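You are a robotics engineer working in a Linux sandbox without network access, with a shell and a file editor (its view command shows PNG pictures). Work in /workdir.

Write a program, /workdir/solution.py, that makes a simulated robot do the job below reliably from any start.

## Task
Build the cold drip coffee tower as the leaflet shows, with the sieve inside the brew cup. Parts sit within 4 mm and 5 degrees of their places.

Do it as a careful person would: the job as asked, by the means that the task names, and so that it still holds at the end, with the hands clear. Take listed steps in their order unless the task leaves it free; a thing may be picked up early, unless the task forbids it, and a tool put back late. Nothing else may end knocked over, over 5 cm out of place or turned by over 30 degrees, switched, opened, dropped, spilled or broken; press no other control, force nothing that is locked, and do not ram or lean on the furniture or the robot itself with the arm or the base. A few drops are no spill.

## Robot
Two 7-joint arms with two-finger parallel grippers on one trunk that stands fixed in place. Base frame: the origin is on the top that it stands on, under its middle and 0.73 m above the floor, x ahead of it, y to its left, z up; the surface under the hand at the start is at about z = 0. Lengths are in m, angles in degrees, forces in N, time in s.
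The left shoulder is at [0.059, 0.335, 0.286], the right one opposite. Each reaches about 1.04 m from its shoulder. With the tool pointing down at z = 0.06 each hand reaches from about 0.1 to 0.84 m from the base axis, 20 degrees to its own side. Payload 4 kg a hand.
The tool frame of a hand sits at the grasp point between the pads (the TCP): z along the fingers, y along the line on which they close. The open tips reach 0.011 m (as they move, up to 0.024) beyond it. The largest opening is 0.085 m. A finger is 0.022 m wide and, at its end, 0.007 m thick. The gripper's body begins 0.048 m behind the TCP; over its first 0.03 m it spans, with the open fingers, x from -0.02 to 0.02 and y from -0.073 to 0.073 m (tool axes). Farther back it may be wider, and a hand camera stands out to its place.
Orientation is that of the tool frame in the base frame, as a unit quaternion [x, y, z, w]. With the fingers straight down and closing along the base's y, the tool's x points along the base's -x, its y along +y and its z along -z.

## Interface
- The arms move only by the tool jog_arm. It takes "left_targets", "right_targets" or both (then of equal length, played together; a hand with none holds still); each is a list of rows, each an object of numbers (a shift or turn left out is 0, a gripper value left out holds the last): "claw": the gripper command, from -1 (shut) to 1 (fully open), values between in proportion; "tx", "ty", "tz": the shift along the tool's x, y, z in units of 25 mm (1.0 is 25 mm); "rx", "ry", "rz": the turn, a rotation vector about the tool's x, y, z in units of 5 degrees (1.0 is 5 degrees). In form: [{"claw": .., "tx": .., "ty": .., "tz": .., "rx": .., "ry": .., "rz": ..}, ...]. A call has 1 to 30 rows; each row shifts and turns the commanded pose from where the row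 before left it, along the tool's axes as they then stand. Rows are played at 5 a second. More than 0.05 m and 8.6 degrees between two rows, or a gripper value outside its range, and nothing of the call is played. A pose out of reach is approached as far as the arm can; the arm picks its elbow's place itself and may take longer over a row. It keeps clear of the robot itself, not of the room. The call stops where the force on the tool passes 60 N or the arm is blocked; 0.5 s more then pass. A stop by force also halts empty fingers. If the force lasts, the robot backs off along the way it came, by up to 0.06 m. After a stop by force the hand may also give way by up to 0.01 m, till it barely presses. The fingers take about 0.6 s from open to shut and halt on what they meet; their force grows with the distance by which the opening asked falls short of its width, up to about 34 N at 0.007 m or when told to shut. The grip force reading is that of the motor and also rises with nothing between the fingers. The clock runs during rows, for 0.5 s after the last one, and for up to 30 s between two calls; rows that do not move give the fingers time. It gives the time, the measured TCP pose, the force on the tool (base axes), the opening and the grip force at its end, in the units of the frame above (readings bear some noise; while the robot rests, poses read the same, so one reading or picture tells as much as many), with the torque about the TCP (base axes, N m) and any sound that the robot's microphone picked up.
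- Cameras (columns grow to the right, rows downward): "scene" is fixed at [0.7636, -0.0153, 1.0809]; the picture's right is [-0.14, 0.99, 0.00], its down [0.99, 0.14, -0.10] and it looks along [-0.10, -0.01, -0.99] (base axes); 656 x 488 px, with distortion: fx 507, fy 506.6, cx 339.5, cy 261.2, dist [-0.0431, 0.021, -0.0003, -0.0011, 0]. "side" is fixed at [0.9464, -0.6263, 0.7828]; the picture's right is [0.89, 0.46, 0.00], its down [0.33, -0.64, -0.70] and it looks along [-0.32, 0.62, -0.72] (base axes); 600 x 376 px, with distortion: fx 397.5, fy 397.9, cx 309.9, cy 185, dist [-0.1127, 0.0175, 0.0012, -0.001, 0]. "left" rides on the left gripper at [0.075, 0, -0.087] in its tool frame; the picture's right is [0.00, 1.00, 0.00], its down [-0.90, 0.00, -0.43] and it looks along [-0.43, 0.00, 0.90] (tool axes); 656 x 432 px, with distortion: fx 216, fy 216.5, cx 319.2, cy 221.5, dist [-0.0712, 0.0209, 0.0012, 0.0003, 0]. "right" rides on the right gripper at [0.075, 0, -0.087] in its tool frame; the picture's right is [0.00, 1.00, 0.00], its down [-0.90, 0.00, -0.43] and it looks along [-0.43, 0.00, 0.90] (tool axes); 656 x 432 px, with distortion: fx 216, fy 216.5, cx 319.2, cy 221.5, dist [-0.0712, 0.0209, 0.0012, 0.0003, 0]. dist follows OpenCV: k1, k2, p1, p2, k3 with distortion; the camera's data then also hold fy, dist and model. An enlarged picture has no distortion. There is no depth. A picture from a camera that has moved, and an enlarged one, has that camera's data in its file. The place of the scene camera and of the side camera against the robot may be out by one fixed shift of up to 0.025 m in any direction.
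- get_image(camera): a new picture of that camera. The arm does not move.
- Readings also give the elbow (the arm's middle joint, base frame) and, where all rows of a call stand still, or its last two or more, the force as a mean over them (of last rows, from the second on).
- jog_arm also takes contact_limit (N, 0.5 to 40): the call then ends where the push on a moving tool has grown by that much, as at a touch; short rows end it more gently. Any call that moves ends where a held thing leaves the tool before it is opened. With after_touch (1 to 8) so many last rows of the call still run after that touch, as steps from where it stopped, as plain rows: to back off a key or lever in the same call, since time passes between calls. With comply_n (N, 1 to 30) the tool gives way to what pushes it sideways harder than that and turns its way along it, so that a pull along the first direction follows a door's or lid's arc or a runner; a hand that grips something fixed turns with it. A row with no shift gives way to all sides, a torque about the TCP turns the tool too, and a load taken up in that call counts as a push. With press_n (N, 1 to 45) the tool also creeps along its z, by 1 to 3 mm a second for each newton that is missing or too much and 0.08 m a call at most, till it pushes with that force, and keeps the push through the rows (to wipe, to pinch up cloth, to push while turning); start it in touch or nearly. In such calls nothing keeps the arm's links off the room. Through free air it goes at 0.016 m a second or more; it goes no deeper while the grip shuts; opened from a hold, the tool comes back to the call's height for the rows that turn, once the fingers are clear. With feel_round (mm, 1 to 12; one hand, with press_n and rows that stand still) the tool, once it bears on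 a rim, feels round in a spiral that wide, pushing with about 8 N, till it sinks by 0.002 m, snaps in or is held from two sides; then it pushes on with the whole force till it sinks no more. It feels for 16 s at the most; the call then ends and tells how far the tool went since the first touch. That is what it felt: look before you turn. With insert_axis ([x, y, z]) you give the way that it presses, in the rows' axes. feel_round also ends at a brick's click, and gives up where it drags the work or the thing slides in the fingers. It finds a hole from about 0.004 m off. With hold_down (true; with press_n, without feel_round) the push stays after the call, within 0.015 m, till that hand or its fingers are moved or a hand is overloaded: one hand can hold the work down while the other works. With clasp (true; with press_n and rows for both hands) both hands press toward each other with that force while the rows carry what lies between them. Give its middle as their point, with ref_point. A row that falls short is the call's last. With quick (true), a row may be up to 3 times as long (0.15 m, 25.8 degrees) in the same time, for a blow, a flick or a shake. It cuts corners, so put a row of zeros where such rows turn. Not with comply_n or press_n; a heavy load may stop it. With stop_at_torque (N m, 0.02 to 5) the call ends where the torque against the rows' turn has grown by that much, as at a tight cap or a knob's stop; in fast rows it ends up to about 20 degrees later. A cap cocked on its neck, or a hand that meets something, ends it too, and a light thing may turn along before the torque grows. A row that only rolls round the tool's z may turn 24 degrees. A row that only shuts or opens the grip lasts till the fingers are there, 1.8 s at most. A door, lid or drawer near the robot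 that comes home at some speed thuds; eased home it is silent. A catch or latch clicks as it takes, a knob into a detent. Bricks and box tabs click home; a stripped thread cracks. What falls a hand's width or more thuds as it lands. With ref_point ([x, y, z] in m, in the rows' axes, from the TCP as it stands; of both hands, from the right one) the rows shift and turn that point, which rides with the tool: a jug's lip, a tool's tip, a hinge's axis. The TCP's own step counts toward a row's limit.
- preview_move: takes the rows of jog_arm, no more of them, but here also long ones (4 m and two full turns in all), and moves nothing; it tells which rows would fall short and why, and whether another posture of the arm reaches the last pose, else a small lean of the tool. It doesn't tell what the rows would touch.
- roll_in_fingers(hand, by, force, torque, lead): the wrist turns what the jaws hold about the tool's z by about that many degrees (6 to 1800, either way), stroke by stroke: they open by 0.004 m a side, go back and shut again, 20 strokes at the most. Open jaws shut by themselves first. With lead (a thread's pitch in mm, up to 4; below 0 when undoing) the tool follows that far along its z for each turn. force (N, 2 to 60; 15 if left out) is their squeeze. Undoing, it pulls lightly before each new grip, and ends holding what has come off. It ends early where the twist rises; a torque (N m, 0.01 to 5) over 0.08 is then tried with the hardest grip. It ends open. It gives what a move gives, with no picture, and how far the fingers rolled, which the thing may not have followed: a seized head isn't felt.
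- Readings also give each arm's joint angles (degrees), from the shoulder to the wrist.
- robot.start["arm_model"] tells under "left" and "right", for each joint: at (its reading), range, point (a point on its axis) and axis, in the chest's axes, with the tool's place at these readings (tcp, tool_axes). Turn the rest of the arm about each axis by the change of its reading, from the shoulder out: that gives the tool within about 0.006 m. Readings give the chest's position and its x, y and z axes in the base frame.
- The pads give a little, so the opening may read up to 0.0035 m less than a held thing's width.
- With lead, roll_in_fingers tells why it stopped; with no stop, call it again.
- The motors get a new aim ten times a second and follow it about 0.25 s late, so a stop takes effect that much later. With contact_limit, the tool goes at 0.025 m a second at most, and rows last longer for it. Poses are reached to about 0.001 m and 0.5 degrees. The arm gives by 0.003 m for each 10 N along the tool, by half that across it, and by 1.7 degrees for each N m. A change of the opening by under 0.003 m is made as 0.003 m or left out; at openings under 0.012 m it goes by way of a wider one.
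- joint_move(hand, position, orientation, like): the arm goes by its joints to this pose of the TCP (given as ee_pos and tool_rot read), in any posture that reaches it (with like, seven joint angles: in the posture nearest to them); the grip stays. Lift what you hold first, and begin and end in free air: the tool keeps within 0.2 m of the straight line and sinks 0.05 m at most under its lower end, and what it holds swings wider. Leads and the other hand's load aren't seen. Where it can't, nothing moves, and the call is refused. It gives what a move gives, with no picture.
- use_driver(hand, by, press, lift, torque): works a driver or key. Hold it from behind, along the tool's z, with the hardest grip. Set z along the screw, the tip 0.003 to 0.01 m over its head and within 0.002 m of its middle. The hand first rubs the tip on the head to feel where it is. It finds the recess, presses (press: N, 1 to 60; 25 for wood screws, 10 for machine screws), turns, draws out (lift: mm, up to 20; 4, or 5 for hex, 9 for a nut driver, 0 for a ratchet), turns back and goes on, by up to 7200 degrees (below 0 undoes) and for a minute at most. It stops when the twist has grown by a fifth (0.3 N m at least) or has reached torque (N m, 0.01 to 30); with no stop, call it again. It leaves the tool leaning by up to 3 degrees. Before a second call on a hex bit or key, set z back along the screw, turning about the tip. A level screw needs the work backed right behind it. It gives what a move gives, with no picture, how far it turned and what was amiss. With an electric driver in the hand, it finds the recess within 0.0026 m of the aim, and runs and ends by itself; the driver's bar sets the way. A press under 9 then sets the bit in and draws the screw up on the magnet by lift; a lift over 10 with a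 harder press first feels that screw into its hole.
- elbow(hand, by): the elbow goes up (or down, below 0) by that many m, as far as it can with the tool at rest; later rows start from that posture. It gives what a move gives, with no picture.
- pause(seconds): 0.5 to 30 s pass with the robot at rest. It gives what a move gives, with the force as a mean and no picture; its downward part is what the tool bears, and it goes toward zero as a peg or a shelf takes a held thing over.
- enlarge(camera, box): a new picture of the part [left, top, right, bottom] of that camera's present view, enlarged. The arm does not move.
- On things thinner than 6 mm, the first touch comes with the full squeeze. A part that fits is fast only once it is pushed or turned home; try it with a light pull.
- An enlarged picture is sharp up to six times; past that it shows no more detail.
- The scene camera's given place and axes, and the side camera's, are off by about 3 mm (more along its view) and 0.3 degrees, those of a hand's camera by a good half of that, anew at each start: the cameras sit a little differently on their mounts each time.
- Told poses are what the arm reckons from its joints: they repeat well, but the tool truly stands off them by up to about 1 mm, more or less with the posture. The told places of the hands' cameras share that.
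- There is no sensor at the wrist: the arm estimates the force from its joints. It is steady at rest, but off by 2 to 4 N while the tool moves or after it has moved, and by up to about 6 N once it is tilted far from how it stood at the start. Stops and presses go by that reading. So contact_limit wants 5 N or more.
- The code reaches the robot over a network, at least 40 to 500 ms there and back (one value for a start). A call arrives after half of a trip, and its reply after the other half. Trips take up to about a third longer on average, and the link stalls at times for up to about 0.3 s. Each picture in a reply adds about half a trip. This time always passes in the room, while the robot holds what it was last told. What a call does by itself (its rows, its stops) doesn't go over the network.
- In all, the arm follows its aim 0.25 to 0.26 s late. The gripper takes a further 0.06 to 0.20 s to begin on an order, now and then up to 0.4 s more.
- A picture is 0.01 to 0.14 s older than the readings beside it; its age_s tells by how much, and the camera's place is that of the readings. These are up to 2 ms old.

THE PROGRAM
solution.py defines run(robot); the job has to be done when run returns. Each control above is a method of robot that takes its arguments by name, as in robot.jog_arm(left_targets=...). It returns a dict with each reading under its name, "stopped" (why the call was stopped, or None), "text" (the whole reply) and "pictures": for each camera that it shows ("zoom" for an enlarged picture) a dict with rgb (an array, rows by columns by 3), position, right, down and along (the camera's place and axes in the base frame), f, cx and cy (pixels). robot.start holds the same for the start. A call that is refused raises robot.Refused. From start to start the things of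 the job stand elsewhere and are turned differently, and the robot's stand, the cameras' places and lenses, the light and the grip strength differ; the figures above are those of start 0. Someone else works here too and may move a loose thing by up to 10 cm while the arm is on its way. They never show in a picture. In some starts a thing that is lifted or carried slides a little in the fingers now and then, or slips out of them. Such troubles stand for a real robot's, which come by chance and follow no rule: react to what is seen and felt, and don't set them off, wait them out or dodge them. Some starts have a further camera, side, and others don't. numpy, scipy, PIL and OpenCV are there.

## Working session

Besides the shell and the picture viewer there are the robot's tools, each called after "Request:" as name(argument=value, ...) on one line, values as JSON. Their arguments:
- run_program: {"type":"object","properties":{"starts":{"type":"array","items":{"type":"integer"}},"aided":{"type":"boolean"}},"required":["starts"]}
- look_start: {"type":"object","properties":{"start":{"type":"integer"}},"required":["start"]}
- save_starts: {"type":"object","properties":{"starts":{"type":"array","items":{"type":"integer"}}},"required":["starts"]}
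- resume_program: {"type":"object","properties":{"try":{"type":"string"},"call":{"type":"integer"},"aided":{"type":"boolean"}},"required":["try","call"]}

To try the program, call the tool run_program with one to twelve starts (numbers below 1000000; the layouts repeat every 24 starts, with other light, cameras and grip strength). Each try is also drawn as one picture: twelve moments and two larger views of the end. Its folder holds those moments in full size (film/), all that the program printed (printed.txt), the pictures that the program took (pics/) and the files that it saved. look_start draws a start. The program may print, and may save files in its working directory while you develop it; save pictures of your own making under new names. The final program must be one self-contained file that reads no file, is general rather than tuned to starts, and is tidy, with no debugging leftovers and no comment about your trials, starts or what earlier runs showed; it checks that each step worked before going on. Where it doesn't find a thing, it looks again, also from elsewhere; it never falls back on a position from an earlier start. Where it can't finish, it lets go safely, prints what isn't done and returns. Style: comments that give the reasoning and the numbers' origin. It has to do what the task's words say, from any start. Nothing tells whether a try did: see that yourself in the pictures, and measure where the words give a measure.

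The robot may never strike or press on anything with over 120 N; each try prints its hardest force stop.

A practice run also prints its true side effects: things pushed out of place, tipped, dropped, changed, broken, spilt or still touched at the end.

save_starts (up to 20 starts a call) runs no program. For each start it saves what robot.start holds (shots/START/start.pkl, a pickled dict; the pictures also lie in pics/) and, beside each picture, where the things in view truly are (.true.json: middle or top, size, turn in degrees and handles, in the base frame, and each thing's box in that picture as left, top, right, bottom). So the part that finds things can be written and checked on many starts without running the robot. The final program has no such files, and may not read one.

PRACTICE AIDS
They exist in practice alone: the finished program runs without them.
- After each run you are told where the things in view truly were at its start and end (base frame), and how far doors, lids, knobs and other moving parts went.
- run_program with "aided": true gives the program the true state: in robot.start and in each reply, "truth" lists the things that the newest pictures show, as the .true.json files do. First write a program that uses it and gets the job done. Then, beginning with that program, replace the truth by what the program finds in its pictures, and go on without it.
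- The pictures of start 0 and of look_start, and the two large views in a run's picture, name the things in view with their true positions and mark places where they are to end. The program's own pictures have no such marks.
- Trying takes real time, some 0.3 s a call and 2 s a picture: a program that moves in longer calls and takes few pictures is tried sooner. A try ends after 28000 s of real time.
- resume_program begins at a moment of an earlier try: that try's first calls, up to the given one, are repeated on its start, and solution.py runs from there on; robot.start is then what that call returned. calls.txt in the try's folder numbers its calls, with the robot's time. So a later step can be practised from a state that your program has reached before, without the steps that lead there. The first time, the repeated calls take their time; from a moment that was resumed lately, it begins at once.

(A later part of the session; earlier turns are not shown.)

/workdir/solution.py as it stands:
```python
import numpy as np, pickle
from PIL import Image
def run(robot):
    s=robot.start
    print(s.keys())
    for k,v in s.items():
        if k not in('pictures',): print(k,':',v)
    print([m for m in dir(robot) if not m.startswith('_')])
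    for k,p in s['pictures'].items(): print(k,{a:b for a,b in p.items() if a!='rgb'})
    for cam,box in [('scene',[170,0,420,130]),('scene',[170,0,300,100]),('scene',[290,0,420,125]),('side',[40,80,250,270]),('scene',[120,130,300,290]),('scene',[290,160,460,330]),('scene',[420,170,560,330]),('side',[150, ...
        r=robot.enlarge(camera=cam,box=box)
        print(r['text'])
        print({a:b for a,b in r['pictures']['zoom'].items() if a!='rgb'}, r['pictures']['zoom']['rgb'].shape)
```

```bash
cd /workdir; cat > sum.py <<'EOF'
import json,pickle,glob,numpy as np,sys
from PIL import Image
ims=[]
for s in range(24):
    try: st=pickle.load(open(f'shots/{s}/start.pkl','rb'))
    except Exception as e: continue
    th={}
    for f in glob.glob(f'shots/{s}/pics/*.true.json'):
        for t in json.load(open(f))['things']:
            th[(t['name'],tuple(t['centre']))]=t
    print('==',s,list(st['pictures']),st['left_ee_pos'],st['right_ee_pos'],st['chest position'],'scene',st['pictures']['scene']['position'],st['pictures']['scene']['f'],st['pictures']['scene']['rgb'].shape, st['pictures']['left']['f'], st['pictures']['left']['rgb'].shape)
    if s<12:
      for k in sorted(th):
        t=th[k]; print('   ',t['name'],t['centre'],t['size'],t['yaw'],t['tilt'],t['foot_top_z'])
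    ims.append(Image.fromarray(st['pictures']['scene']['rgb']).resize((656,488)))
for j in range(0,len(ims),6):
    W=Image.new('RGB',(656*3,488*2))
    for i,im in enumerate(ims[j:j+6]): W.paste(im,(656*(i%3),488*(i//3)))
    W.save(f'pics/scenes{j//6}.png')
EOF
python3 sum.py
```

```text
== 0 ['scene', 'right', 'left', 'side'] [0.4356, 0.147, 0.2865] [0.4759, -0.263, 0.3307] [0.0001, -0.0, 0.2858] scene [ 0.7636 -0.0153  1.0809] 507.0 (488, 656, 3) 216.0 (432, 656, 3)
    blue water reservoir [0.567, 0.088, 0.041] [0.06, 0.06, 0.104] 167.0 81 [0.002, 0.081]
    brass valve rod [0.704, 0.026, 0.057] [0.016, 0.016, 0.097] 90.0 1 [0.008, 0.105]
    coffee sieve [0.675, -0.218, 0.03] [0.044, 0.044, 0.044] -175.0 0 [0.008, 0.052]
    long post [0.695, -0.395, 0.085] [0.022, 0.022, 0.152] 90.0 0 [0.009, 0.161]
    long post [0.695, -0.335, 0.085] [0.022, 0.022, 0.152] 90.0 0 [0.009, 0.161]
    long post [0.695, -0.275, 0.085] [0.022, 0.022, 0.152] 90.0 0 [0.009, 0.161]
    reservoir lid [0.719, 0.133, 0.018] [0.06, 0.06, 0.019] -106.0 0 [0.008, 0.027]
    short post [0.695, 0.225, 0.058] [0.022, 0.022, 0.099] 90.0 0 [0.008, 0.107]
    short post [0.695, 0.285, 0.058] [0.022, 0.022, 0.099] 90.0 0 [0.008, 0.107]
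    short post [0.695, 0.345, 0.058] [0.022, 0.022, 0.099] 90.0 0 [0.008, 0.107]
    small carafe [0.498, -0.217, 0.049] [0.06, 0.06, 0.082] 110.0 0 [0.008, 0.09]
    steel brew cup [0.59, -0.19, 0.038] [0.064, 0.064, 0.06] 90.0 0 [0.008, 0.068]
    tower base [0.55, -0.025, 0.021] [0.16, 0.16, 0.025] 90.0 0 [0.008, 0.033]
    white drip dish [0.616, 0.116, 0.019] [0.054, 0.054, 0.022] -119.0 0 [0.008, 0.03]
    wooden ring [0.525, -0.345, 0.023] [0.156, 0.154, 0.009] 90.0 0 [0.018, 0.027]
    wooden ring [0.525, 0.295, 0.023] [0.156, 0.154, 0.009] 90.0 0 [0.018, 0.027]
== 1 ['scene', 'right', 'left', 'side'] [0.4186, 0.19, 0.3506] [0.4278, -0.1687, 0.2611] [0.0001, -0.0, 0.2858] scene [0.9227 0.0669 1.0456] 528.3 (488, 656, 3) 216.0 (432, 656, 3)
    blue water reservoir [0.48, 0.24, 0.061] [0.06, 0.06, 0.104] 90.0 0 [0.009, 0.113]
    brass valve rod [0.704, 0.126, 0.057] [0.016, 0.016, 0.097] 90.0 1 [0.008, 0.105]
    coffee sieve [0.734, 0.023, 0.03] [0.044, 0.044, 0.044] 29.0 0 [0.008, 0.052]
    coffee tower leaflet [0.233, -0.049, 0.133] [0.42, 0.193, 0.265] 98.0 0 [0.0, 0.265]
    long post [0.695, -0.295, 0.085] [0.022, 0.022, 0.152] 90.0 0 [0.009, 0.161]
    long post [0.695, -0.235, 0.085] [0.022, 0.022, 0.152] 90.0 0 [0.009, 0.161]
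    long post [0.695, -0.175, 0.085] [0.022, 0.022, 0.152] 90.0 0 [0.009, 0.161]
    reservoir lid [0.725, 0.26, 0.018] [0.06, 0.06, 0.019] -142.0 0 [0.008, 0.027]
    short post [0.695, 0.325, 0.058] [0.022, 0.022, 0.099] 90.0 0 [0.008, 0.107]
    short post [0.695, 0.385, 0.058] [0.022, 0.022, 0.099] 90.0 0 [0.008, 0.107]
    short post [0.695, 0.445, 0.058] [0.022, 0.022, 0.099] 90.0 0 [0.008, 0.107]
    small carafe [0.48, -0.09, 0.049] [0.06, 0.06, 0.082] 90.0 0 [0.008, 0.09]
    steel brew cup [0.579, -0.115, 0.038] [0.064, 0.064, 0.06] 107.0 0 [0.008, 0.068]
    white drip dish [0.584, 0.213, 0.019] [0.054, 0.054, 0.022] 15.0 0 [0.008, 0.03]
    wooden ring [0.525, -0.245, 0.023] [0.156, 0.154, 0.009] 90.0 0 [0.018, 0.027]
    wooden ring [0.525, 0.395, 0.023] [0.156, 0.154, 0.009] 90.0 0 [0.018, 0.027]
== 2 ['scene', 'right', 'left', 'side'] [0.4365, 0.1435, 0.2795] [0.4815, -0.2525, 0.3149] [-0.0, -0.0001, 0.286] scene [0.6697 0.1424 1.1033] 491.6 (488, 656, 3) 216.0 (432, 656, 3)
    blue water reservoir [0.48, 0.14, 0.061] [0.06, 0.06, 0.104] 90.0 0 [0.009, 0.113]
    brass valve rod [0.704, 0.026, 0.057] [0.016, 0.016, 0.097] 90.0 1 [0.008, 0.105]
    coffee sieve [0.663, -0.195, 0.03] [0.044, 0.044, 0.044] 110.0 0 [0.008, 0.052]
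    coffee tower leaflet [0.253, -0.243, 0.133] [0.42, 0.193, 0.265] 87.0 0 [0.0, 0.265]
    long post [0.695, -0.395, 0.085] [0.022, 0.022, 0.152] 90.0 0 [0.009, 0.161]
    long post [0.695, -0.335, 0.085] [0.022, 0.022, 0.152] 90.0 0 [0.009, 0.161]
    long post [0.695, -0.275, 0.085] [0.022, 0.022, 0.152] 90.0 0 [0.009, 0.161]
    reservoir lid [0.721, 0.108, 0.018] [0.06, 0.06, 0.019] 110.0 0 [0.008, 0.027]
    short post [0.695, 0.225, 0.058] [0.022, 0.022, 0.099] 90.0 0 [0.008, 0.107]
    short post [0.695, 0.285, 0.058] [0.022, 0.022, 0.099] 90.0 0 [0.008, 0.107]
    short post [0.695, 0.345, 0.058] [0.022, 0.022, 0.099] 90.0 0 [0.008, 0.107]
    small carafe [0.488, -0.211, 0.049] [0.06, 0.06, 0.082] -97.0 0 [0.008, 0.09]
    steel brew cup [0.59, -0.19, 0.038] [0.064, 0.064, 0.06] 90.0 0 [0.008, 0.068]
    white drip dish [0.59, 0.14, 0.019] [0.054, 0.054, 0.022] 90.0 0 [0.008, 0.03]
    wooden ring [0.525, -0.345, 0.023] [0.156, 0.154, 0.009] 90.0 0 [0.018, 0.027]
    wooden ring [0.525, 0.295, 0.023] [0.156, 0.154, 0.009] 90.0 0 [0.018, 0.027]
== 3 ['scene', 'right', 'left', 'side'] [0.4432, 0.1218, 0.2924] [0.4911, -0.2331, 0.2701] [0.0001, -0.0001, 0.2859] scene [0.8502 0.2199 1.027 ] 412.4 (488, 656, 3) 216.0 (432, 656, 3)
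    blue water reservoir [0.517, 0.137, 0.061] [0.06, 0.06, 0.104] -143.0 3 [0.006, 0.115]
    brass valve rod [0.704, 0.026, 0.057] [0.016, 0.016, 0.097] 90.0 1 [0.008, 0.105]
    coffee sieve [0.726, -0.068, 0.03] [0.044, 0.044, 0.044] 25.0 0 [0.008, 0.052]
    coffee tower leaflet [0.234, -0.182, 0.133] [0.42, 0.193, 0.265] 93.0 0 [0.0, 0.265]
    long post [0.695, -0.395, 0.085] [0.022, 0.022, 0.152] 90.0 0 [0.009, 0.161]
    long post [0.695, -0.335, 0.085] [0.022, 0.022, 0.152] 90.0 0 [0.009, 0.161]
    long post [0.695, -0.275, 0.085] [0.022, 0.022, 0.152] 90.0 0 [0.009, 0.161]
    reservoir lid [0.72, 0.111, 0.018] [0.06, 0.06, 0.019] 121.0 0 [0.008, 0.027]
    short post [0.695, 0.225, 0.058] [0.022, 0.022, 0.099] 90.0 0 [0.008, 0.107]
    short post [0.695, 0.285, 0.058] [0.022, 0.022, 0.099] 90.0 0 [0.008, 0.107]
    short post [0.695, 0.345, 0.058] [0.022, 0.022, 0.099] 90.0 0 [0.008, 0.107]
    small carafe [0.495, -0.181, 0.049] [0.06, 0.06, 0.082] 92.0 0 [0.008, 0.09]
    steel brew cup [0.634, -0.208, 0.038] [0.064, 0.064, 0.06] -109.0 0 [0.008, 0.068]
    white drip dish [0.63, 0.141, 0.019] [0.054, 0.054, 0.022] -179.0 0 [0.008, 0.03]
    wooden ring [0.525, -0.345, 0.023] [0.156, 0.154, 0.009] 90.0 0 [0.018, 0.027]
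    wooden ring [0.525, 0.295, 0.023] [0.156, 0.154, 0.009] 90.0 0 [0.018, 0.027]
== 4 ['scene', 'right', 'left', 'side'] [0.4971, 0.2205, 0.2816] [0.4194, -0.1885, 0.3304] [-0.0001, 0.0001, 0.2857] scene [0.7124 0.0507 1.0729] 392.3 (488, 656, 3) 216.0 (432, 656, 3)
    blue water reservoir [0.502, 0.167, 0.047] [0.06, 0.06, 0.104] 51.0 58 [-0.016, 0.109]
    brass valve rod [0.704, 0.126, 0.057] [0.016, 0.016, 0.097] 90.0 1 [0.008, 0.105]
    coffee sieve [0.695, -0.075, 0.03] [0.044, 0.044, 0.044] 90.0 0 [0.008, 0.052]
    long post [0.695, -0.295, 0.085] [0.022, 0.022, 0.152] 90.0 0 [0.009, 0.161]
    long post [0.695, -0.235, 0.085] [0.022, 0.022, 0.152] 90.0 0 [0.009, 0.161]
    long post [0.695, -0.175, 0.085] [0.022, 0.022, 0.152] 90.0 0 [0.009, 0.161]
    reservoir lid [0.701, 0.003, 0.018] [0.06, 0.06, 0.019] -172.0 0 [0.008, 0.027]
    short post [0.695, 0.325, 0.058] [0.022, 0.022, 0.099] 90.0 0 [0.008, 0.107]
    short post [0.695, 0.385, 0.058] [0.022, 0.022, 0.099] 90.0 0 [0.008, 0.107]
    short post [0.695, 0.445, 0.058] [0.022, 0.022, 0.099] 90.0 0 [0.008, 0.107]
    small carafe [0.488, -0.105, 0.049] [0.06, 0.06, 0.082] 33.0 0 [0.008, 0.09]
    steel brew cup [0.614, -0.06, 0.038] [0.064, 0.064, 0.06] 17.0 0 [0.008, 0.068]
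    tower base [0.55, 0.075, 0.021] [0.16, 0.16, 0.025] 90.0 0 [0.008, 0.033]
    white drip dish [0.59, 0.24, 0.019] [0.054, 0.054, 0.022] 90.0 0 [0.008, 0.03]
    wooden ring [0.525, -0.245, 0.023] [0.156, 0.154, 0.009] 90.0 0 [0.018, 0.027]
    wooden ring [0.525, 0.395, 0.023] [0.156, 0.154, 0.009] 90.0 0 [0.018, 0.027]
== 5 ['scene', 'right', 'left', 'side'] [0.4258, 0.1728, 0.3352] [0.424, -0.1791, 0.3028] [0.0001, 0.0001, 0.2859] scene [ 0.8384 -0.0801  1.056 ] 488.0 (488, 656, 3) 216.0 (432, 656, 3)
    blue water reservoir [0.483, 0.203, 0.061] [0.06, 0.06, 0.104] -97.0 3 [0.007, 0.115]
    brass valve rod [0.704, 0.126, 0.057] [0.016, 0.016, 0.097] 90.0 1 [0.008, 0.105]
    coffee sieve [0.706, 0.018, 0.03] [0.044, 0.044, 0.044] -42.0 0 [0.008, 0.052]
    coffee tower leaflet [0.24, -0.052, 0.133] [0.42, 0.193, 0.265] 90.0 0 [0.0, 0.265]
    long post [0.695, -0.295, 0.085] [0.022, 0.022, 0.152] 90.0 0 [0.009, 0.161]
    long post [0.695, -0.235, 0.085] [0.022, 0.022, 0.152] 90.0 0 [0.009, 0.161]
    long post [0.695, -0.175, 0.085] [0.022, 0.022, 0.152] 90.0 0 [0.009, 0.161]
    reservoir lid [0.721, 0.243, 0.018] [0.06, 0.06, 0.019] 116.0 0 [0.008, 0.027]
    short post [0.695, 0.325, 0.058] [0.022, 0.022, 0.099] 90.0 0 [0.008, 0.107]
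    short post [0.695, 0.385, 0.058] [0.022, 0.022, 0.099] 90.0 0 [0.008, 0.107]
    short post [0.695, 0.445, 0.058] [0.022, 0.022, 0.099] 90.0 0 [0.008, 0.107]
    small carafe [0.48, -0.09, 0.049] [0.06, 0.06, 0.082] 90.0 0 [0.008, 0.09]
    steel brew cup [0.615, -0.06, 0.038] [0.064, 0.064, 0.06] 109.0 0 [0.008, 0.068]
    white drip dish [0.585, 0.267, 0.019] [0.054, 0.054, 0.022] -169.0 0 [0.008, 0.03]
    wooden ring [0.525, -0.245, 0.023] [0.156, 0.154, 0.009] 90.0 0 [0.018, 0.027]
    wooden ring [0.525, 0.395, 0.023] [0.156, 0.154, 0.009] 90.0 0 [0.018, 0.027]
== 6 ['scene', 'right', 'left', 'side'] [0.4495, 0.0985, 0.3045] [0.4673, -0.2776, 0.3366] [-0.0, -0.0, 0.2857] scene [0.8358 0.1439 1.0623] 417.3 (488, 656, 3) 216.0 (432, 656, 3)
    blue water reservoir [0.483, 0.101, 0.06] [0.06, 0.06, 0.104] 14.0 5 [0.006, 0.115]
    brass valve rod [0.704, 0.026, 0.057] [0.016, 0.016, 0.097] 90.0 1 [0.008, 0.105]
    coffee sieve [0.702, -0.107, 0.03] [0.044, 0.044, 0.044] -83.0 0 [0.008, 0.052]
    long post [0.695, -0.395, 0.085] [0.022, 0.022, 0.152] 90.0 0 [0.009, 0.161]
    long post [0.695, -0.335, 0.085] [0.022, 0.022, 0.152] 90.0 0 [0.009, 0.161]
    long post [0.695, -0.275, 0.085] [0.022, 0.022, 0.152] 90.0 0 [0.009, 0.161]
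    reservoir lid [0.683, 0.113, 0.018] [0.06, 0.06, 0.019] 1.0 0 [0.008, 0.027]
    short post [0.695, 0.225, 0.058] [0.022, 0.022, 0.099] 90.0 0 [0.008, 0.107]
    short post [0.695, 0.285, 0.058] [0.022, 0.022, 0.099] 90.0 0 [0.008, 0.107]
    short post [0.695, 0.345, 0.058] [0.022, 0.022, 0.099] 90.0 0 [0.008, 0.107]
    small carafe [0.478, -0.215, 0.049] [0.06, 0.06, 0.082] -158.0 0 [0.008, 0.09]
    steel brew cup [0.59, -0.19, 0.038] [0.064, 0.064, 0.06] 90.0 0 [0.008, 0.068]
    tower base [0.55, -0.025, 0.021] [0.16, 0.16, 0.025] 90.0 0 [0.008, 0.033]
    white drip dish [0.585, 0.151, 0.019] [0.054, 0.054, 0.022] -155.0 0 [0.008, 0.03]
    wooden ring [0.525, -0.345, 0.023] [0.156, 0.154, 0.009] 90.0 0 [0.018, 0.027]
    wooden ring [0.525, 0.295, 0.023] [0.156, 0.154, 0.009] 90.0 0 [0.018, 0.027]
== 7 ['scene', 'right', 'left', 'side'] [0.472, 0.2698, 0.2589] [0.4413, -0.129, 0.298] [0.0, -0.0, 0.2859] scene [0.9786 0.2556 1.3727] 652.8 (488, 656, 3) 216.0 (432, 656, 3)
    blue water reservoir [0.48, 0.24, 0.061] [0.06, 0.06, 0.104] 90.0 0 [0.009, 0.113]
    brass valve rod [0.704, 0.126, 0.057] [0.016, 0.016, 0.097] 90.0 1 [0.008, 0.105]
    coffee sieve [0.675, 0.182, 0.03] [0.044, 0.044, 0.044] 92.0 0 [0.008, 0.052]
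    coffee tower leaflet [0.216, -0.059, 0.133] [0.42, 0.193, 0.265] 90.0 0 [0.0, 0.265]
    long post [0.695, -0.295, 0.085] [0.022, 0.022, 0.152] 90.0 0 [0.009, 0.161]
    long post [0.695, -0.235, 0.085] [0.022, 0.022, 0.152] 90.0 0 [0.009, 0.161]
    long post [0.695, -0.175, 0.085] [0.022, 0.022, 0.152] 90.0 0 [0.009, 0.161]
    reservoir lid [0.703, 0.042, 0.018] [0.06, 0.06, 0.019] 88.0 0 [0.008, 0.027]
    short post [0.695, 0.325, 0.058] [0.022, 0.022, 0.099] 90.0 0 [0.008, 0.107]
    short post [0.695, 0.385, 0.058] [0.022, 0.022, 0.099] 90.0 0 [0.008, 0.107]
    short post [0.695, 0.445, 0.058] [0.022, 0.022, 0.099] 90.0 0 [0.008, 0.107]
    small carafe [0.479, -0.061, 0.049] [0.06, 0.06, 0.082] -162.0 0 [0.008, 0.09]
    steel brew cup [0.59, -0.09, 0.038] [0.064, 0.064, 0.06] 90.0 0 [0.008, 0.068]
    white drip dish [0.581, 0.207, 0.019] [0.054, 0.054, 0.022] -169.0 0 [0.008, 0.03]
    wooden ring [0.525, -0.245, 0.023] [0.156, 0.154, 0.009] 90.0 0 [0.018, 0.027]
    wooden ring [0.525, 0.395, 0.023] [0.156, 0.154, 0.009] 90.0 0 [0.018, 0.027]
== 8 ['scene', 'right', 'left', 'side'] [0.3637, 0.0968, 0.3582] [0.4891, -0.2374, 0.3136] [-0.0002, 0.0, 0.2857] scene [ 0.8906 -0.0342  1.0644] 486.4 (488, 656, 3) 216.0 (432, 656, 3)
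    blue water reservoir [0.48, 0.14, 0.061] [0.06, 0.06, 0.104] 90.0 0 [0.009, 0.113]
    brass valve rod [0.704, 0.026, 0.057] [0.016, 0.016, 0.097] 90.0 1 [0.008, 0.105]
    coffee sieve [0.691, -0.086, 0.03] [0.044, 0.044, 0.044] 92.0 0 [0.008, 0.052]
    coffee tower leaflet [0.278, -0.172, 0.133] [0.42, 0.193, 0.265] 95.0 0 [0.0, 0.265]
    long post [0.695, -0.395, 0.085] [0.022, 0.022, 0.152] 90.0 0 [0.009, 0.161]
    long post [0.695, -0.335, 0.085] [0.022, 0.022, 0.152] 90.0 0 [0.009, 0.161]
    long post [0.695, -0.275, 0.085] [0.022, 0.022, 0.152] 90.0 0 [0.009, 0.161]
    reservoir lid [0.708, 0.147, 0.018] [0.06, 0.06, 0.019] -101.0 0 [0.008, 0.027]
    short post [0.695, 0.225, 0.058] [0.022, 0.022, 0.099] 90.0 0 [0.008, 0.107]
    short post [0.695, 0.285, 0.058] [0.022, 0.022, 0.099] 90.0 0 [0.008, 0.107]
    short post [0.695, 0.345, 0.058] [0.022, 0.022, 0.099] 90.0 0 [0.008, 0.107]
    small carafe [0.508, -0.217, 0.049] [0.06, 0.06, 0.082] -93.0 0 [0.008, 0.09]
    steel brew cup [0.59, -0.19, 0.038] [0.064, 0.064, 0.06] 90.0 0 [0.008, 0.068]
    white drip dish [0.625, 0.131, 0.019] [0.054, 0.054, 0.022] 169.0 0 [0.008, 0.03]
    wooden ring [0.525, -0.345, 0.023] [0.156, 0.154, 0.009] 90.0 0 [0.018, 0.027]
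    wooden ring [0.525, 0.295, 0.023] [0.156, 0.154, 0.009] 90.0 0 [0.018, 0.027]
== 9 ['scene', 'right', 'left', 'side'] [0.4337, 0.1517, 0.2876] [0.4141, -0.1994, 0.3413] [0.0, 0.0001, 0.2857] scene [ 0.815  -0.0308  1.0766] 529.0 (488, 656, 3) 216.0 (432, 656, 3)
    blue water reservoir [0.546, 0.122, 0.06] [0.06, 0.06, 0.104] 7.0 0 [0.008, 0.112]
    brass valve rod [0.704, 0.026, 0.057] [0.016, 0.016, 0.097] 90.0 1 [0.008, 0.105]
    coffee sieve [0.692, -0.199, 0.03] [0.044, 0.044, 0.044] 132.0 0 [0.008, 0.052]
    coffee tower leaflet [0.268, -0.199, 0.133] [0.42, 0.193, 0.265] 97.0 0 [0.0, 0.265]
    long post [0.695, -0.395, 0.085] [0.022, 0.022, 0.152] 90.0 0 [0.009, 0.161]
    long post [0.695, -0.335, 0.085] [0.022, 0.022, 0.152] 90.0 0 [0.009, 0.161]
    long post [0.695, -0.275, 0.085] [0.022, 0.022, 0.152] 90.0 0 [0.009, 0.161]
    reservoir lid [0.702, -0.057, 0.018] [0.06, 0.06, 0.019] -141.0 0 [0.008, 0.027]
    short post [0.695, 0.225, 0.058] [0.022, 0.022, 0.099] 90.0 0 [0.008, 0.107]
    short post [0.695, 0.285, 0.058] [0.022, 0.022, 0.099] 90.0 0 [0.008, 0.107]
    short post [0.695, 0.345, 0.058] [0.022, 0.022, 0.099] 90.0 0 [0.008, 0.107]
    small carafe [0.493, -0.178, 0.049] [0.06, 0.06, 0.082] 178.0 0 [0.008, 0.09]
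    steel brew cup [0.59, -0.19, 0.038] [0.064, 0.064, 0.06] 90.0 0 [0.008, 0.068]
    white drip dish [0.623, 0.147, 0.019] [0.054, 0.054, 0.022] 175.0 0 [0.008, 0.03]
    wooden ring [0.525, -0.345, 0.023] [0.156, 0.154, 0.009] 90.0 0 [0.018, 0.027]
    wooden ring [0.525, 0.295, 0.023] [0.156, 0.154, 0.009] 90.0 0 [0.018, 0.027]
== 10 ['scene', 'right', 'left', 'side'] [0.438, 0.1402, 0.3071] [0.4869, -0.2422, 0.3078] [0.0, 0.0001, 0.2859] scene [0.7308 0.019  1.0863] 440.2 (488, 656, 3) 216.0 (432, 656, 3)
    blue water reservoir [0.48, 0.14, 0.061] [0.06, 0.06, 0.104] 90.0 0 [0.009, 0.113]
    brass valve rod [0.704, 0.026, 0.057] [0.016, 0.016, 0.097] 90.0 1 [0.008, 0.105]
    coffee sieve [0.733, -0.073, 0.03] [0.044, 0.044, 0.044] 124.0 0 [0.008, 0.052]
    coffee tower leaflet [0.257, -0.199, 0.133] [0.42, 0.193, 0.265] 84.0 0 [0.0, 0.265]
    long post [0.695, -0.395, 0.085] [0.022, 0.022, 0.152] 90.0 0 [0.009, 0.161]
    long post [0.695, -0.335, 0.085] [0.022, 0.022, 0.152] 90.0 0 [0.009, 0.161]
    long post [0.695, -0.275, 0.085] [0.022, 0.022, 0.152] 90.0 0 [0.009, 0.161]
    reservoir lid [0.677, 0.155, 0.018] [0.06, 0.06, 0.019] 104.0 0 [0.008, 0.027]
    short post [0.695, 0.225, 0.058] [0.022, 0.022, 0.099] 90.0 0 [0.008, 0.107]
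    short post [0.695, 0.285, 0.058] [0.022, 0.022, 0.099] 90.0 0 [0.008, 0.107]
    short post [0.695, 0.345, 0.058] [0.022, 0.022, 0.099] 90.0 0 [0.008, 0.107]
    small carafe [0.48, -0.19, 0.049] [0.06, 0.06, 0.082] 90.0 0 [0.008, 0.09]
    steel brew cup [0.574, -0.165, 0.038] [0.064, 0.064, 0.06] -128.0 0 [0.008, 0.068]
    white drip dish [0.563, 0.11, 0.019] [0.054, 0.054, 0.022] -146.0 0 [0.008, 0.03]
    wooden ring [0.525, -0.345, 0.023] [0.156, 0.154, 0.009] 90.0 0 [0.018, 0.027]
    wooden ring [0.525, 0.295, 0.023] [0.156, 0.154, 0.009] 90.0 0 [0.018, 0.027]
== 11 ['scene', 'right', 'left', 'side'] [0.4747, 0.2641, 0.2626] [0.4321, -0.1555, 0.3271] [0.0002, 0.0, 0.2858] scene [0.6656 0.1263 1.0788] 380.6 (488, 656, 3) 216.0 (432, 656, 3)
    blue water reservoir [0.578, 0.182, 0.037] [0.06, 0.06, 0.104] -116.0 90 [0.002, 0.073]
    brass valve rod [0.704, 0.126, 0.057] [0.016, 0.016, 0.097] 90.0 1 [0.008, 0.105]
    coffee sieve [0.712, -0.127, 0.03] [0.044, 0.044, 0.044] -95.0 0 [0.008, 0.052]
    long post [0.695, -0.295, 0.085] [0.022, 0.022, 0.152] 90.0 0 [0.009, 0.161]
    long post [0.695, -0.235, 0.085] [0.022, 0.022, 0.152] 90.0 0 [0.009, 0.161]
    long post [0.695, -0.175, 0.085] [0.022, 0.022, 0.152] 90.0 0 [0.009, 0.161]
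    reservoir lid [0.71, 0.261, 0.018] [0.06, 0.06, 0.019] 0.0 0 [0.008, 0.027]
    short post [0.695, 0.325, 0.058] [0.022, 0.022, 0.099] 90.0 0 [0.008, 0.107]
    short post [0.695, 0.385, 0.058] [0.022, 0.022, 0.099] 90.0 0 [0.008, 0.107]
    short post [0.695, 0.445, 0.058] [0.022, 0.022, 0.099] 90.0 0 [0.008, 0.107]
    small carafe [0.484, -0.116, 0.049] [0.06, 0.06, 0.082] -99.0 0 [0.008, 0.09]
    steel brew cup [0.617, -0.114, 0.038] [0.064, 0.064, 0.06] 4.0 0 [0.008, 0.068]
    tower base [0.55, 0.075, 0.021] [0.16, 0.16, 0.025] 90.0 0 [0.008, 0.033]
    white drip dish [0.624, 0.231, 0.019] [0.054, 0.054, 0.022] -168.0 0 [0.008, 0.03]
    wooden ring [0.525, -0.245, 0.023] [0.156, 0.154, 0.009] 90.0 0 [0.018, 0.027]
    wooden ring [0.525, 0.395, 0.023] [0.156, 0.154, 0.009] 90.0 0 [0.018, 0.027]
== 12 ['scene', 'right', 'left', 'side'] [0.4465, 0.1096, 0.3067] [0.4584, -0.2917, 0.3298] [0.0, 0.0001, 0.2859] scene [ 0.9948 -0.1266  1.0198] 557.2 (488, 656, 3) 216.0 (432, 656, 3)
== 13 ['scene', 'right', 'left', 'side'] [0.4211, 0.1847, 0.2962] [0.4444, -0.1184, 0.3241] [-0.0, -0.0, 0.2859] scene [0.9161 0.1057 1.022 ] 505.0 (488, 656, 3) 216.0 (432, 656, 3)
== 14 ['scene', 'right', 'left', 'side'] [0.3977, 0.2309, 0.3346] [0.5064, -0.1978, 0.2658] [0.0, 0.0001, 0.2858] scene [0.7611 0.0186 1.0729] 402.3 (488, 656, 3) 216.0 (432, 656, 3)
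== 15 ['scene', 'right', 'left', 'side'] [0.4279, 0.1686, 0.303] [0.4901, -0.2345, 0.2587] [0.0, 0.0, 0.2858] scene [1.0506 0.1203 1.377 ] 656.1 (488, 656, 3) 216.0 (432, 656, 3)
== 16 ['scene', 'right', 'left', 'side'] [0.4499, 0.0942, 0.2749] [0.5317, -0.2694, 0.2653] [0.0001, -0.0001, 0.2857] scene [0.8748 0.1166 1.0627] 474.5 (488, 656, 3) 216.0 (432, 656, 3)
== 17 ['scene', 'right', 'left', 'side'] [0.4343, 0.1507, 0.29] [0.4508, -0.304, 0.3047] [-0.0, -0.0001, 0.2858] scene [0.8086 0.2261 1.043 ] 428.9 (488, 656, 3) 216.0 (432, 656, 3)
== 18 ['scene', 'right', 'left', 'side'] [0.5067, 0.1969, 0.2734] [0.4729, -0.2682, 0.3009] [-0.0001, -0.0002, 0.2858] scene [ 0.9477 -0.175   1.4049] 656.1 (488, 656, 3) 216.0 (432, 656, 3)
== 19 ['scene', 'right', 'left', 'side'] [0.4453, 0.1178, 0.3094] [0.4126, -0.2027, 0.3498] [-0.0, -0.0001, 0.2857] scene [0.8639 0.0856 1.0681] 415.6 (488, 656, 3) 216.0 (432, 656, 3)
== 20 ['scene', 'right', 'left', 'side'] [0.4153, 0.1969, 0.2775] [0.4328, -0.1551, 0.2822] [0.0, 0.0, 0.2858] scene [ 0.886  -0.0121  1.0722] 507.7 (488, 656, 3) 216.0 (432, 656, 3)
== 21 ['scene', 'right', 'left', 'side'] [0.4474, 0.1059, 0.2545] [0.4724, -0.2689, 0.3492] [-0.0, -0.0001, 0.2858] scene [ 0.8417 -0.0942  1.0679] 510.7 (488, 656, 3) 216.0 (432, 656, 3)
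== 22 ['scene', 'right', 'left', 'side'] [0.4494, 0.0975, 0.2712] [0.4563, -0.2971, 0.2885] [-0.0, 0.0, 0.2858] scene [0.9409 0.0568 1.045 ] 499.3 (488, 656, 3) 216.0 (432, 656, 3)
== 23 ['scene', 'right', 'left', 'side'] [0.4394, 0.1347, 0.2557] [0.5363, -0.359, 0.2619] [-0.0, 0.0, 0.2857] scene [0.85   0.0788 1.0587] 433.8 (488, 656, 3) 216.0 (432, 656, 3)
```

View /workdir/pics/scenes0.png

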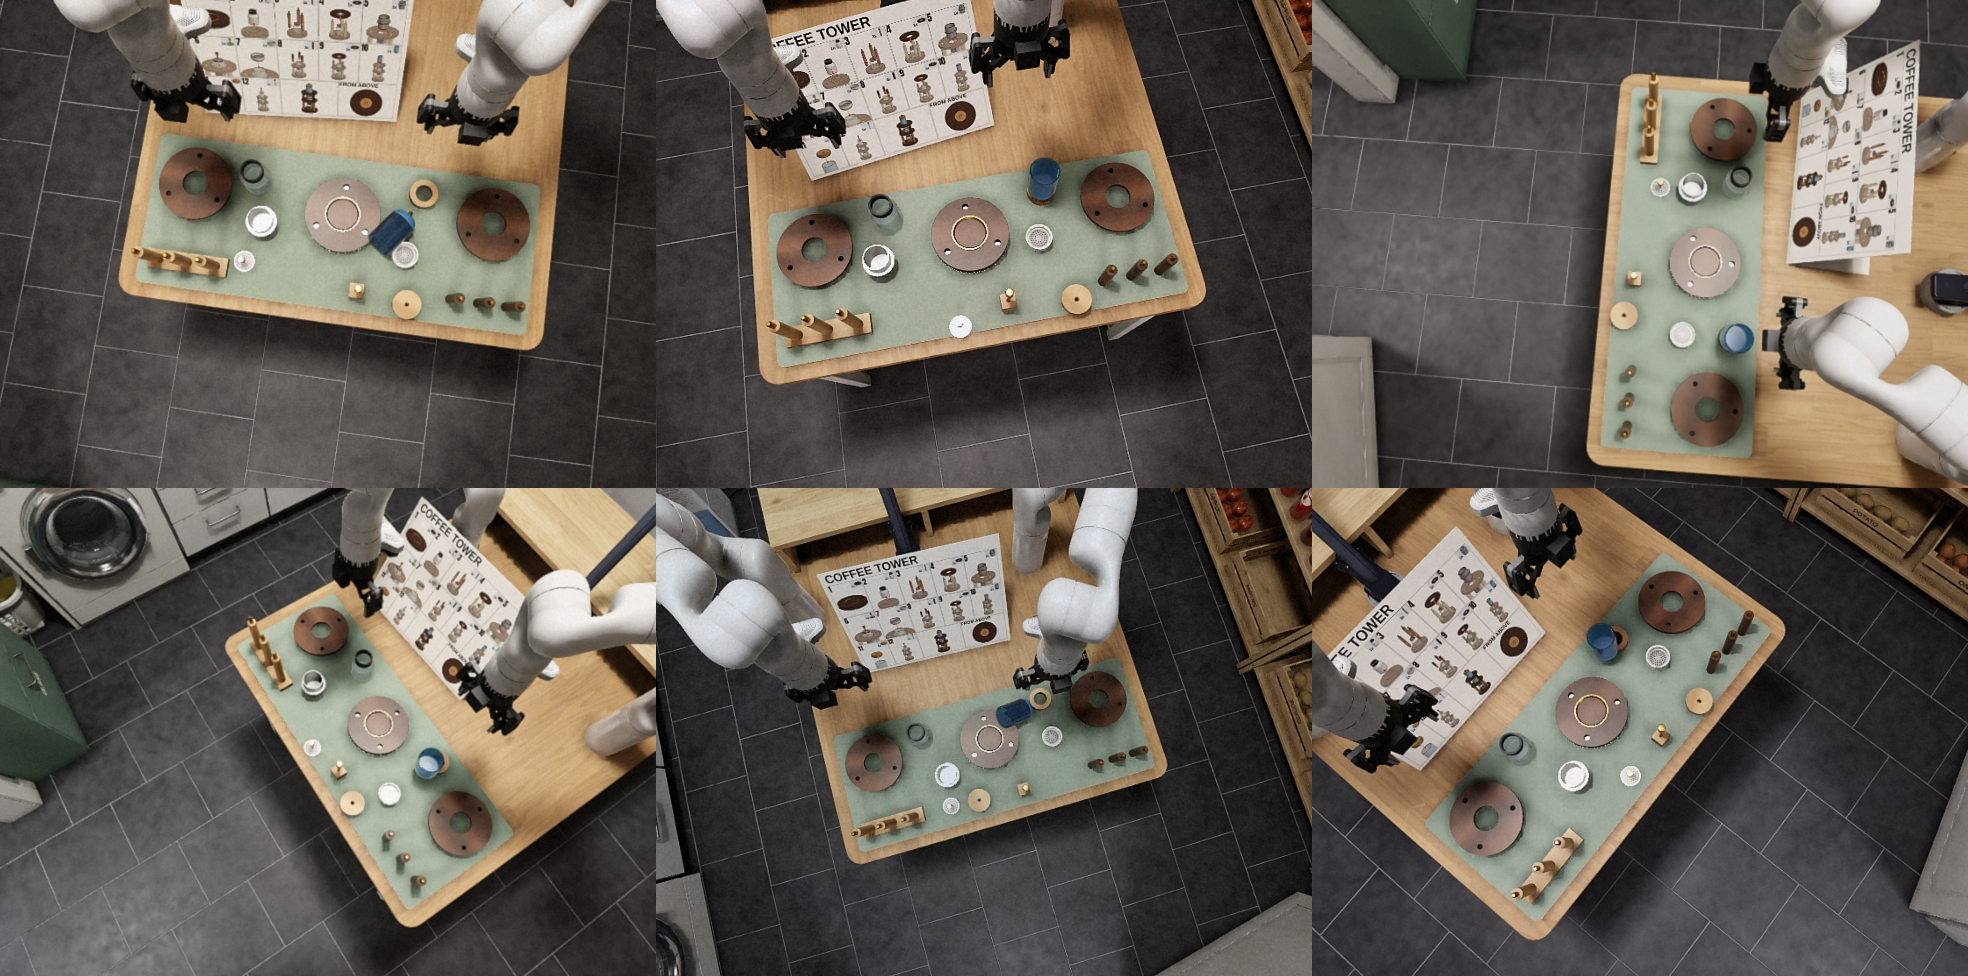

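```bash
cd /workdir; cat > sum2.py <<'EOF'
import json,pickle,glob,numpy as np,sys
from PIL import Image
names=['tower base','blue water reservoir','coffee sieve','reservoir lid','small carafe','steel brew cup','white drip dish','coffee tower leaflet']
ims=[]
for s in range(24):
    th={}
    for f in glob.glob(f'shots/{s}/pics/*.true.json'):
        for t in json.load(open(f))['things']:
            th.setdefault(t['name'],t)
    off=th['brass valve rod']['centre'][1]-0.026
    print(s,'off %.2f'%off,' | '.join('%s %.3f %.3f'%(n.split()[-1][:4],th[n]['centre'][0],th[n]['centre'][1]-off)+(' z%.3f y%d t%d'%(th[n]['centre'][2],th[n]['yaw'],th[n]['tilt']) if 'water' in n or th[n]['tilt']>0 else '') for n in names if n in th))
EOF
python3 sum2.py
```

```text
0 off 0.00 base 0.550 -0.025 | rese 0.567 0.088 z0.041 y167 t81 | siev 0.675 -0.218 | lid 0.719 0.133 | cara 0.498 -0.217 | cup 0.590 -0.190 | dish 0.616 0.116
1 off 0.10 rese 0.480 0.140 z0.061 y90 t0 | siev 0.734 -0.077 | lid 0.725 0.160 | cara 0.480 -0.190 | cup 0.579 -0.215 | dish 0.584 0.113 | leaf 0.233 -0.149
2 off 0.00 rese 0.480 0.140 z0.061 y90 t0 | siev 0.663 -0.195 | lid 0.721 0.108 | cara 0.488 -0.211 | cup 0.590 -0.190 | dish 0.590 0.140 | leaf 0.253 -0.243
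3 off 0.00 rese 0.517 0.137 z0.061 y-143 t3 | siev 0.726 -0.068 | lid 0.720 0.111 | cara 0.495 -0.181 | cup 0.634 -0.208 | dish 0.630 0.141 | leaf 0.234 -0.182
4 off 0.10 base 0.550 -0.025 | rese 0.502 0.067 z0.047 y51 t58 | siev 0.695 -0.175 | lid 0.701 -0.097 | cara 0.488 -0.205 | cup 0.614 -0.160 | dish 0.590 0.140
5 off 0.10 rese 0.483 0.103 z0.061 y-97 t3 | siev 0.706 -0.082 | lid 0.721 0.143 | cara 0.480 -0.190 | cup 0.615 -0.160 | dish 0.585 0.167 | leaf 0.240 -0.152
6 off 0.00 base 0.550 -0.025 | rese 0.483 0.101 z0.060 y14 t5 | siev 0.702 -0.107 | lid 0.683 0.113 | cara 0.478 -0.215 | cup 0.590 -0.190 | dish 0.585 0.151
7 off 0.10 rese 0.480 0.140 z0.061 y90 t0 | siev 0.675 0.082 | lid 0.703 -0.058 | cara 0.479 -0.161 | cup 0.590 -0.190 | dish 0.581 0.107 | leaf 0.216 -0.159
8 off 0.00 rese 0.480 0.140 z0.061 y90 t0 | siev 0.691 -0.086 | lid 0.708 0.147 | cara 0.508 -0.217 | cup 0.590 -0.190 | dish 0.625 0.131 | leaf 0.278 -0.172
9 off 0.00 rese 0.546 0.122 z0.060 y7 t0 | siev 0.692 -0.199 | lid 0.702 -0.057 | cara 0.493 -0.178 | cup 0.590 -0.190 | dish 0.623 0.147 | leaf 0.268 -0.199
10 off 0.00 rese 0.480 0.140 z0.061 y90 t0 | siev 0.733 -0.073 | lid 0.677 0.155 | cara 0.480 -0.190 | cup 0.574 -0.165 | dish 0.563 0.110 | leaf 0.257 -0.199
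11 off 0.10 base 0.550 -0.025 | rese 0.578 0.082 z0.037 y-116 t90 | siev 0.712 -0.227 | lid 0.710 0.161 | cara 0.484 -0.216 | cup 0.617 -0.214 | dish 0.624 0.131
12 off -0.05 rese 0.480 0.140 z0.061 y90 t0 | siev 0.703 -0.115 | lid 0.725 0.149 | cara 0.480 -0.190 | cup 0.563 -0.203 | dish 0.588 0.110 | leaf 0.238 -0.209
13 off 0.10 base 0.550 -0.025 | rese 0.478 0.128 z0.061 y-42 t0 | siev 0.696 -0.214 | lid 0.733 0.140 | cara 0.480 -0.190 | cup 0.610 -0.203 | dish 0.595 0.098
14 off 0.10 rese 0.480 0.140 z0.061 y90 t0 | siev 0.719 -0.087 | lid 0.713 0.090 | cara 0.463 -0.212 | cup 0.610 -0.191 | dish 0.613 0.166 | leaf 0.211 -0.166
15 off 0.05 rese 0.480 0.140 z0.061 y90 t0 | siev 0.730 -0.129 | lid 0.729 0.153 | cara 0.462 -0.219 | cup 0.590 -0.190 | dish 0.589 0.124 | leaf 0.269 -0.187
16 off 0.00 base 0.550 -0.025 | rese 0.480 0.140 z0.061 y90 t0 | siev 0.728 -0.052 | lid 0.713 0.119 | cara 0.460 -0.207 | cup 0.590 -0.190 | dish 0.567 0.154
17 off 0.00 rese 0.480 0.140 z0.061 y90 t0 | siev 0.690 -0.216 | lid 0.726 0.087 | cara 0.466 -0.169 | cup 0.581 -0.162 | dish 0.633 0.116 | leaf 0.258 -0.224
18 off 0.00 rese 0.480 0.140 z0.061 y90 t0 | siev 0.733 -0.169 | lid 0.735 -0.032 | cara 0.514 -0.173 | cup 0.624 -0.210 | dish 0.578 0.114 | leaf 0.275 -0.211
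19 off 0.00 rese 0.480 0.140 z0.061 y90 t0 | siev 0.676 -0.075 | lid 0.665 0.160 | cara 0.502 -0.206 | cup 0.590 -0.190 | dish 0.562 0.170 | leaf 0.275 -0.228
20 off 0.10 rese 0.480 0.140 z0.061 y90 t0 | siev 0.661 -0.215 | lid 0.695 0.125 | cara 0.480 -0.190 | cup 0.568 -0.194 | dish 0.573 0.123 | leaf 0.294 -0.161
21 off 0.00 base 0.550 -0.025 | rese 0.480 0.140 z0.061 y90 t0 | siev 0.676 -0.031 | lid 0.721 0.150 | cara 0.488 -0.185 | cup 0.604 -0.176 | dish 0.615 0.155
22 off 0.00 rese 0.480 0.140 z0.061 y90 t0 | siev 0.691 -0.052 | lid 0.679 0.092 | cara 0.493 -0.163 | cup 0.589 -0.165 | dish 0.573 0.157 | leaf 0.268 -0.211
23 off 0.00 base 0.550 -0.025 | rese 0.480 0.140 z0.061 y90 t0 | siev 0.692 -0.129 | lid 0.735 0.139 | cara 0.471 -0.169 | cup 0.564 -0.193 | dish 0.576 0.134
```

```bash
cd /workdir; mkdir -p dev; cat > dev/lib0.py <<'EOF'
import numpy as np, pickle, time, cv2
from scipy.spatial.transform import Rotation as Rot
R0=np.diag([-1.,1.,-1.])
def down(yaw=0,pitch=0):
    # yaw about base z; pitch about the tool's y
    return Rot.from_euler('z',yaw,degrees=True).as_matrix()@R0@Rot.from_euler('y',pitch,degrees=True).as_matrix()
class Bot:
    def __init__(s,robot):
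        s.r=robot; s.last=robot.start; s.log=[]
    def pose(s,h):
        return np.array(s.last[h+'_ee_pos']),Rot.from_quat(s.last[h+'_tool_rot']).as_matrix()
    def rows(s,h,p,R,step=0.045,ang=8.0,frm=None):
        p0,Ra=frm or s.pose(h)
        R=Ra if R is None else R
        rv=Rot.from_matrix(Ra.T@R).as_rotvec()
        d=np.array(p)-p0
        n=int(max(1,np.ceil(np.linalg.norm(d)/step),np.ceil(np.degrees(np.linalg.norm(rv))/ang)))
        out=[];Rc=Ra
        for i in range(n):
            t=Rc.T@d/n/0.025; w=np.degrees(rv)/n/5
            out.append(dict(tx=t[0],ty=t[1],tz=t[2],rx=w[0],ry=w[1],rz=w[2]))
            Rc=Rc@Rot.from_rotvec(rv/n).as_matrix()
        return [{k:float(v) for k,v in o.items()} for o in out]
    def jog(s,h,rows,**kw):
        for i in range(0,len(rows),30):
            s.last=s.r.jog_arm(**{h+'_targets':rows[i:i+30]},**kw)
            if s.last['stopped']: print('STOP',s.last['stopped']); break
        return s.last
    def move(s,h,p,R=None,step=0.045,claw=None,**kw):
        rows=s.rows(h,p,R,step)
        if claw is not None: rows[0]['claw']=claw
        r=s.jog(h,rows,**kw)
        return r
    def grip(s,h,w):
        return s.jog(h,[dict(claw=float(np.clip(w/0.085*2-1,-1,1)))])
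    def rep(s,h,tag=''):
        p,R=s.pose(h); L=s.last
        print(tag,h,'t',L['time_s'],p.round(4),'rot',np.degrees(Rot.from_matrix(R@R0.T).as_rotvec()).round(2),'F',L[h+'_ft_force'],'T',L[h+'_ft_torque'],'w',L[h+'_gripper_width'],L[h+'_gripper_force'],'j',L[h+'_joint angles'])
    def zoom(s,cam,P,rad,pic=None):
        pic=pic or s.cam(cam)
        uv=project(pic,np.array([P]))[0]
        d=np.linalg.norm(np.array(P)-pic['position'])
        r=pic['f']*rad/d
        H,W=pic['rgb'].shape[:2]
        box=[int(max(0,uv[0]-r*W/H)),int(max(0,uv[1]-r)),int(min(W,uv[0]+r*W/H)),int(min(H,uv[1]+r))]
        rr=s.r.enlarge(camera=cam,box=box)
        return rr['pictures']['zoom']
    def cam(s,cam):
        pic=dict(s.r.start['pictures'][cam])
        if cam in('left','right'):
            p0=np.array(s.r.start[cam+'_ee_pos']);Ra=Rot.from_quat(s.r.start[cam+'_tool_rot']).as_matrix()
            p,R=s.pose(cam); M=R@Ra.T
            pic['position']=p+M@(pic['position']-p0)
            for k in('right','down','along'): pic[k]=M@pic[k]
        return pic
def project(pic,P):
    d=np.asarray(P,float)-pic['position']
    z=d@pic['along'];x=d@pic['right']/z;y=d@pic['down']/z
    if 'dist' in pic:
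        k1,k2,p1,p2,k3=pic['dist'];r2=x*x+y*y;g=1+k1*r2+k2*r2*r2+k3*r2**3
        x,y=x*g+2*p1*x*y+p2*(r2+2*x*x),y*g+p1*(r2+2*y*y)+2*p2*x*y
    return np.stack([pic['f']*x+pic['cx'],pic.get('fy',pic['f'])*y+pic['cy']],-1)
def truth(robot,name):
    return [t for t in robot.start['truth'] if t['name']==name]
EOF
cat > dev/e1.py <<'EOF'
def run(robot):
    b=Bot(robot)
    t0=time.time()
    r=b.move('right',[0.5,-0.55,0.35],down(0)); print(r['text']); print(r.keys(), r['pictures'].keys()); print(time.time()-t0)
    b.rep('right')
    b.move('right',[0.5,-0.55,0.35],down(0)); b.rep('right')
    b.move('left',[0.5,0.45,0.35],down(0)); b.rep('left')
    t0=time.time()
    # leaflet
    for y in(-0.37,-0.243,-0.11):
      for z,x in((0.06,0.31),(0.18,0.23)):
        b.zoom('side',[x,y,z],0.085)
    print(time.time()-t0)
    for P,rad in [([0.55,-0.025,0.02],0.085),([0.695,-0.335,0.08],0.1),([0.695,0.285,0.06],0.08),([0.48,0.14,0.06],0.07),([0.525,-0.345,0.02],0.07),([0.59,-0.19,0.04],0.06),([0.488,-0.211,0.05],0.06),([0.704,0.06,0.05],0.07),([0.59,0.14,0.02],0.07)]:
        b.zoom('side',P,rad)
    r=robot.get_image(camera='scene'); print(r['text'][:300], r.keys())
EOF
cat dev/lib0.py dev/e1.py > solution.py
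```

```text
(no output)
```

Request:
run_program(starts=[2], aided=true)

```text
start 2: the program ran to its end; ended at 10 s after 19 calls; force stops 0; side effects: none; picture: runs/004_start2/film.png
truly, at the start (base frame, m): long post middle [0.695, -0.275, 0.085], turned 90.0 degrees; short post middle [0.695, 0.225, 0.058], turned 90.0 degrees; long post middle [0.695, -0.335, 0.085], turned 90.0 degrees; short post middle [0.695, 0.285, 0.058], turned 90.0 degrees; long post middle [0.695, -0.395, 0.085], turned 90.0 degrees; short post middle [0.695, 0.345, 0.058], turned 90.0 degrees; wooden ring middle [0.525, -0.345, 0.023], turned 90.0 degrees; wooden ring middle [0.525, 0.295, 0.023], turned 90.0 degrees; small carafe middle [0.488, -0.211, 0.049], turned -97.0 degrees; steel brew cup middle [0.59, -0.19, 0.038], turned 90.0 degrees; coffee sieve middle [0.663, -0.195, 0.03], turned 110.0 degrees; white drip dish middle [0.59, 0.14, 0.019], turned 90.0 degrees; blue water reservoir middle [0.48, 0.14, 0.061], turned 90.0 degrees; reservoir lid middle [0.721, 0.108, 0.018], turned 110.0 degrees; brass valve rod middle [0.704, 0.026, 0.057], turned 90.0 degrees; coffee tower leaflet middle [0.253, -0.243, 0.133], turned 87.0 degrees
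truly, at the end (base frame, m): long post middle [0.695, -0.275, 0.085], turned 90.0 degrees; short post middle [0.695, 0.225, 0.058], turned 90.0 degrees; long post middle [0.695, -0.335, 0.085], turned 90.0 degrees; short post middle [0.695, 0.285, 0.058], turned 90.0 degrees; long post middle [0.695, -0.395, 0.085], turned 90.0 degrees; short post middle [0.695, 0.345, 0.058], turned 90.0 degrees; wooden ring middle [0.525, -0.345, 0.023], turned 90.0 degrees; wooden ring middle [0.525, 0.295, 0.023], turned 90.0 degrees; small carafe middle [0.488, -0.211, 0.049], turned -97.0 degrees; steel brew cup middle [0.59, -0.19, 0.038], turned 90.0 degrees; coffee sieve middle [0.663, -0.195, 0.03], turned 110.0 degrees; white drip dish middle [0.59, 0.14, 0.019], turned 90.0 degrees; blue water reservoir middle [0.48, 0.14, 0.061], turned 90.0 degrees; reservoir lid middle [0.721, 0.108, 0.018], turned 110.0 degrees; brass valve rod middle [0.704, 0.026, 0.057], turned 90.0 degrees
time_s: 2.7
left_ee_pos: [0.4365, 0.1436, 0.2795]
left_tool_rot: [0.0, 1.0, 0.0, 0.0]
left_ft_force: [0.0, -0.1, 0.2]
left_ft_torque: [0.0, -0.03, 0.05]
left_gripper_width: 0.0851
left_gripper_force: 0.0
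left_joint angles: [-1.4, 21.3, -38.9, 90.5, 13.8, 73.1, 140.4]
left_elbow: [0.2091, 0.341, 0.679]
right_ee_pos: [0.4996, -0.5492, 0.3509]
right_tool_rot: [0.0, 1.0, 0.0, 0.0]
right_ft_force: [0.2, -0.9, -0.2]
right_ft_torque: [0.09, -0.03, -0.15]
right_gripper_width: 0.0851
right_gripper_force: 0.0
right_joint angles: [-59.8, 42.9, -78.2, 64.9, 42.7, 100.6, 175.4]
right_elbow: [0.1931, -0.579, 0.598]
right joints allow a turn about the tool's z of: [360.0, -10.0]
chest position: [-0.0, -0.0001, 0.286]
chest axes: [[1.0, 0.0, 0.0], [0.0, 1.0, 0.0], [0.0, 0.0, 1.0]]
dict_keys(['stopped', 'text', 'time_s', 'left_ee_pos', 'left_tool_rot', 'left_ft_force', 'left_ft_torque', 'left_gripper_width', 'left_gripper_force', 'left_joint angles', 'left_elbow', 'right_ee_pos', 'right_tool_rot', 'right_ft_force', 'right_ft_torque', 'right_gripper_width', 'right_gripper_force', 'right_joint angles', 'right_elbow', "right joints allow a turn about the tool's z of", 'chest position', 'chest axes', 'truth', 'pictures']) dict_keys([])
1.6340770721435547
 right t 2.7 [ 0.4996 -0.5492  0.3509] rot [0. 0. 0.] F [0.2, -0.9, -0.2] T [0.09, -0.03, -0.15] w 0.0851 0.0 j [-59.8, 42.9, -78.2, 64.9, 42.7, 100.6, 175.4]
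 right t 4.3 [ 0.5    -0.5504  0.3489] rot [0. 0. 0.] F [-1.0, -0.3, 0.5] T [-0.04, -0.21, -0.15] w 0.0851 0.0 j [-59.9, 43.1, -78.1, 65.1, 42.8, 100.4, 175.5]
 left t 7.2 [0.4999 0.4486 0.3503] rot [ 0.    0.   -0.11] F [1.4, 0.1, 1.0] T [-0.05, 0.37, -0.09] w 0.0851 0.0 j [-47.5, 28.7, -55.8, 72.9, 23.4, 90.0, 175.3]
4.374627351760864
taken dict_keys(['stopped', 'text', 'taken', 'truth', 'pictures'])
```

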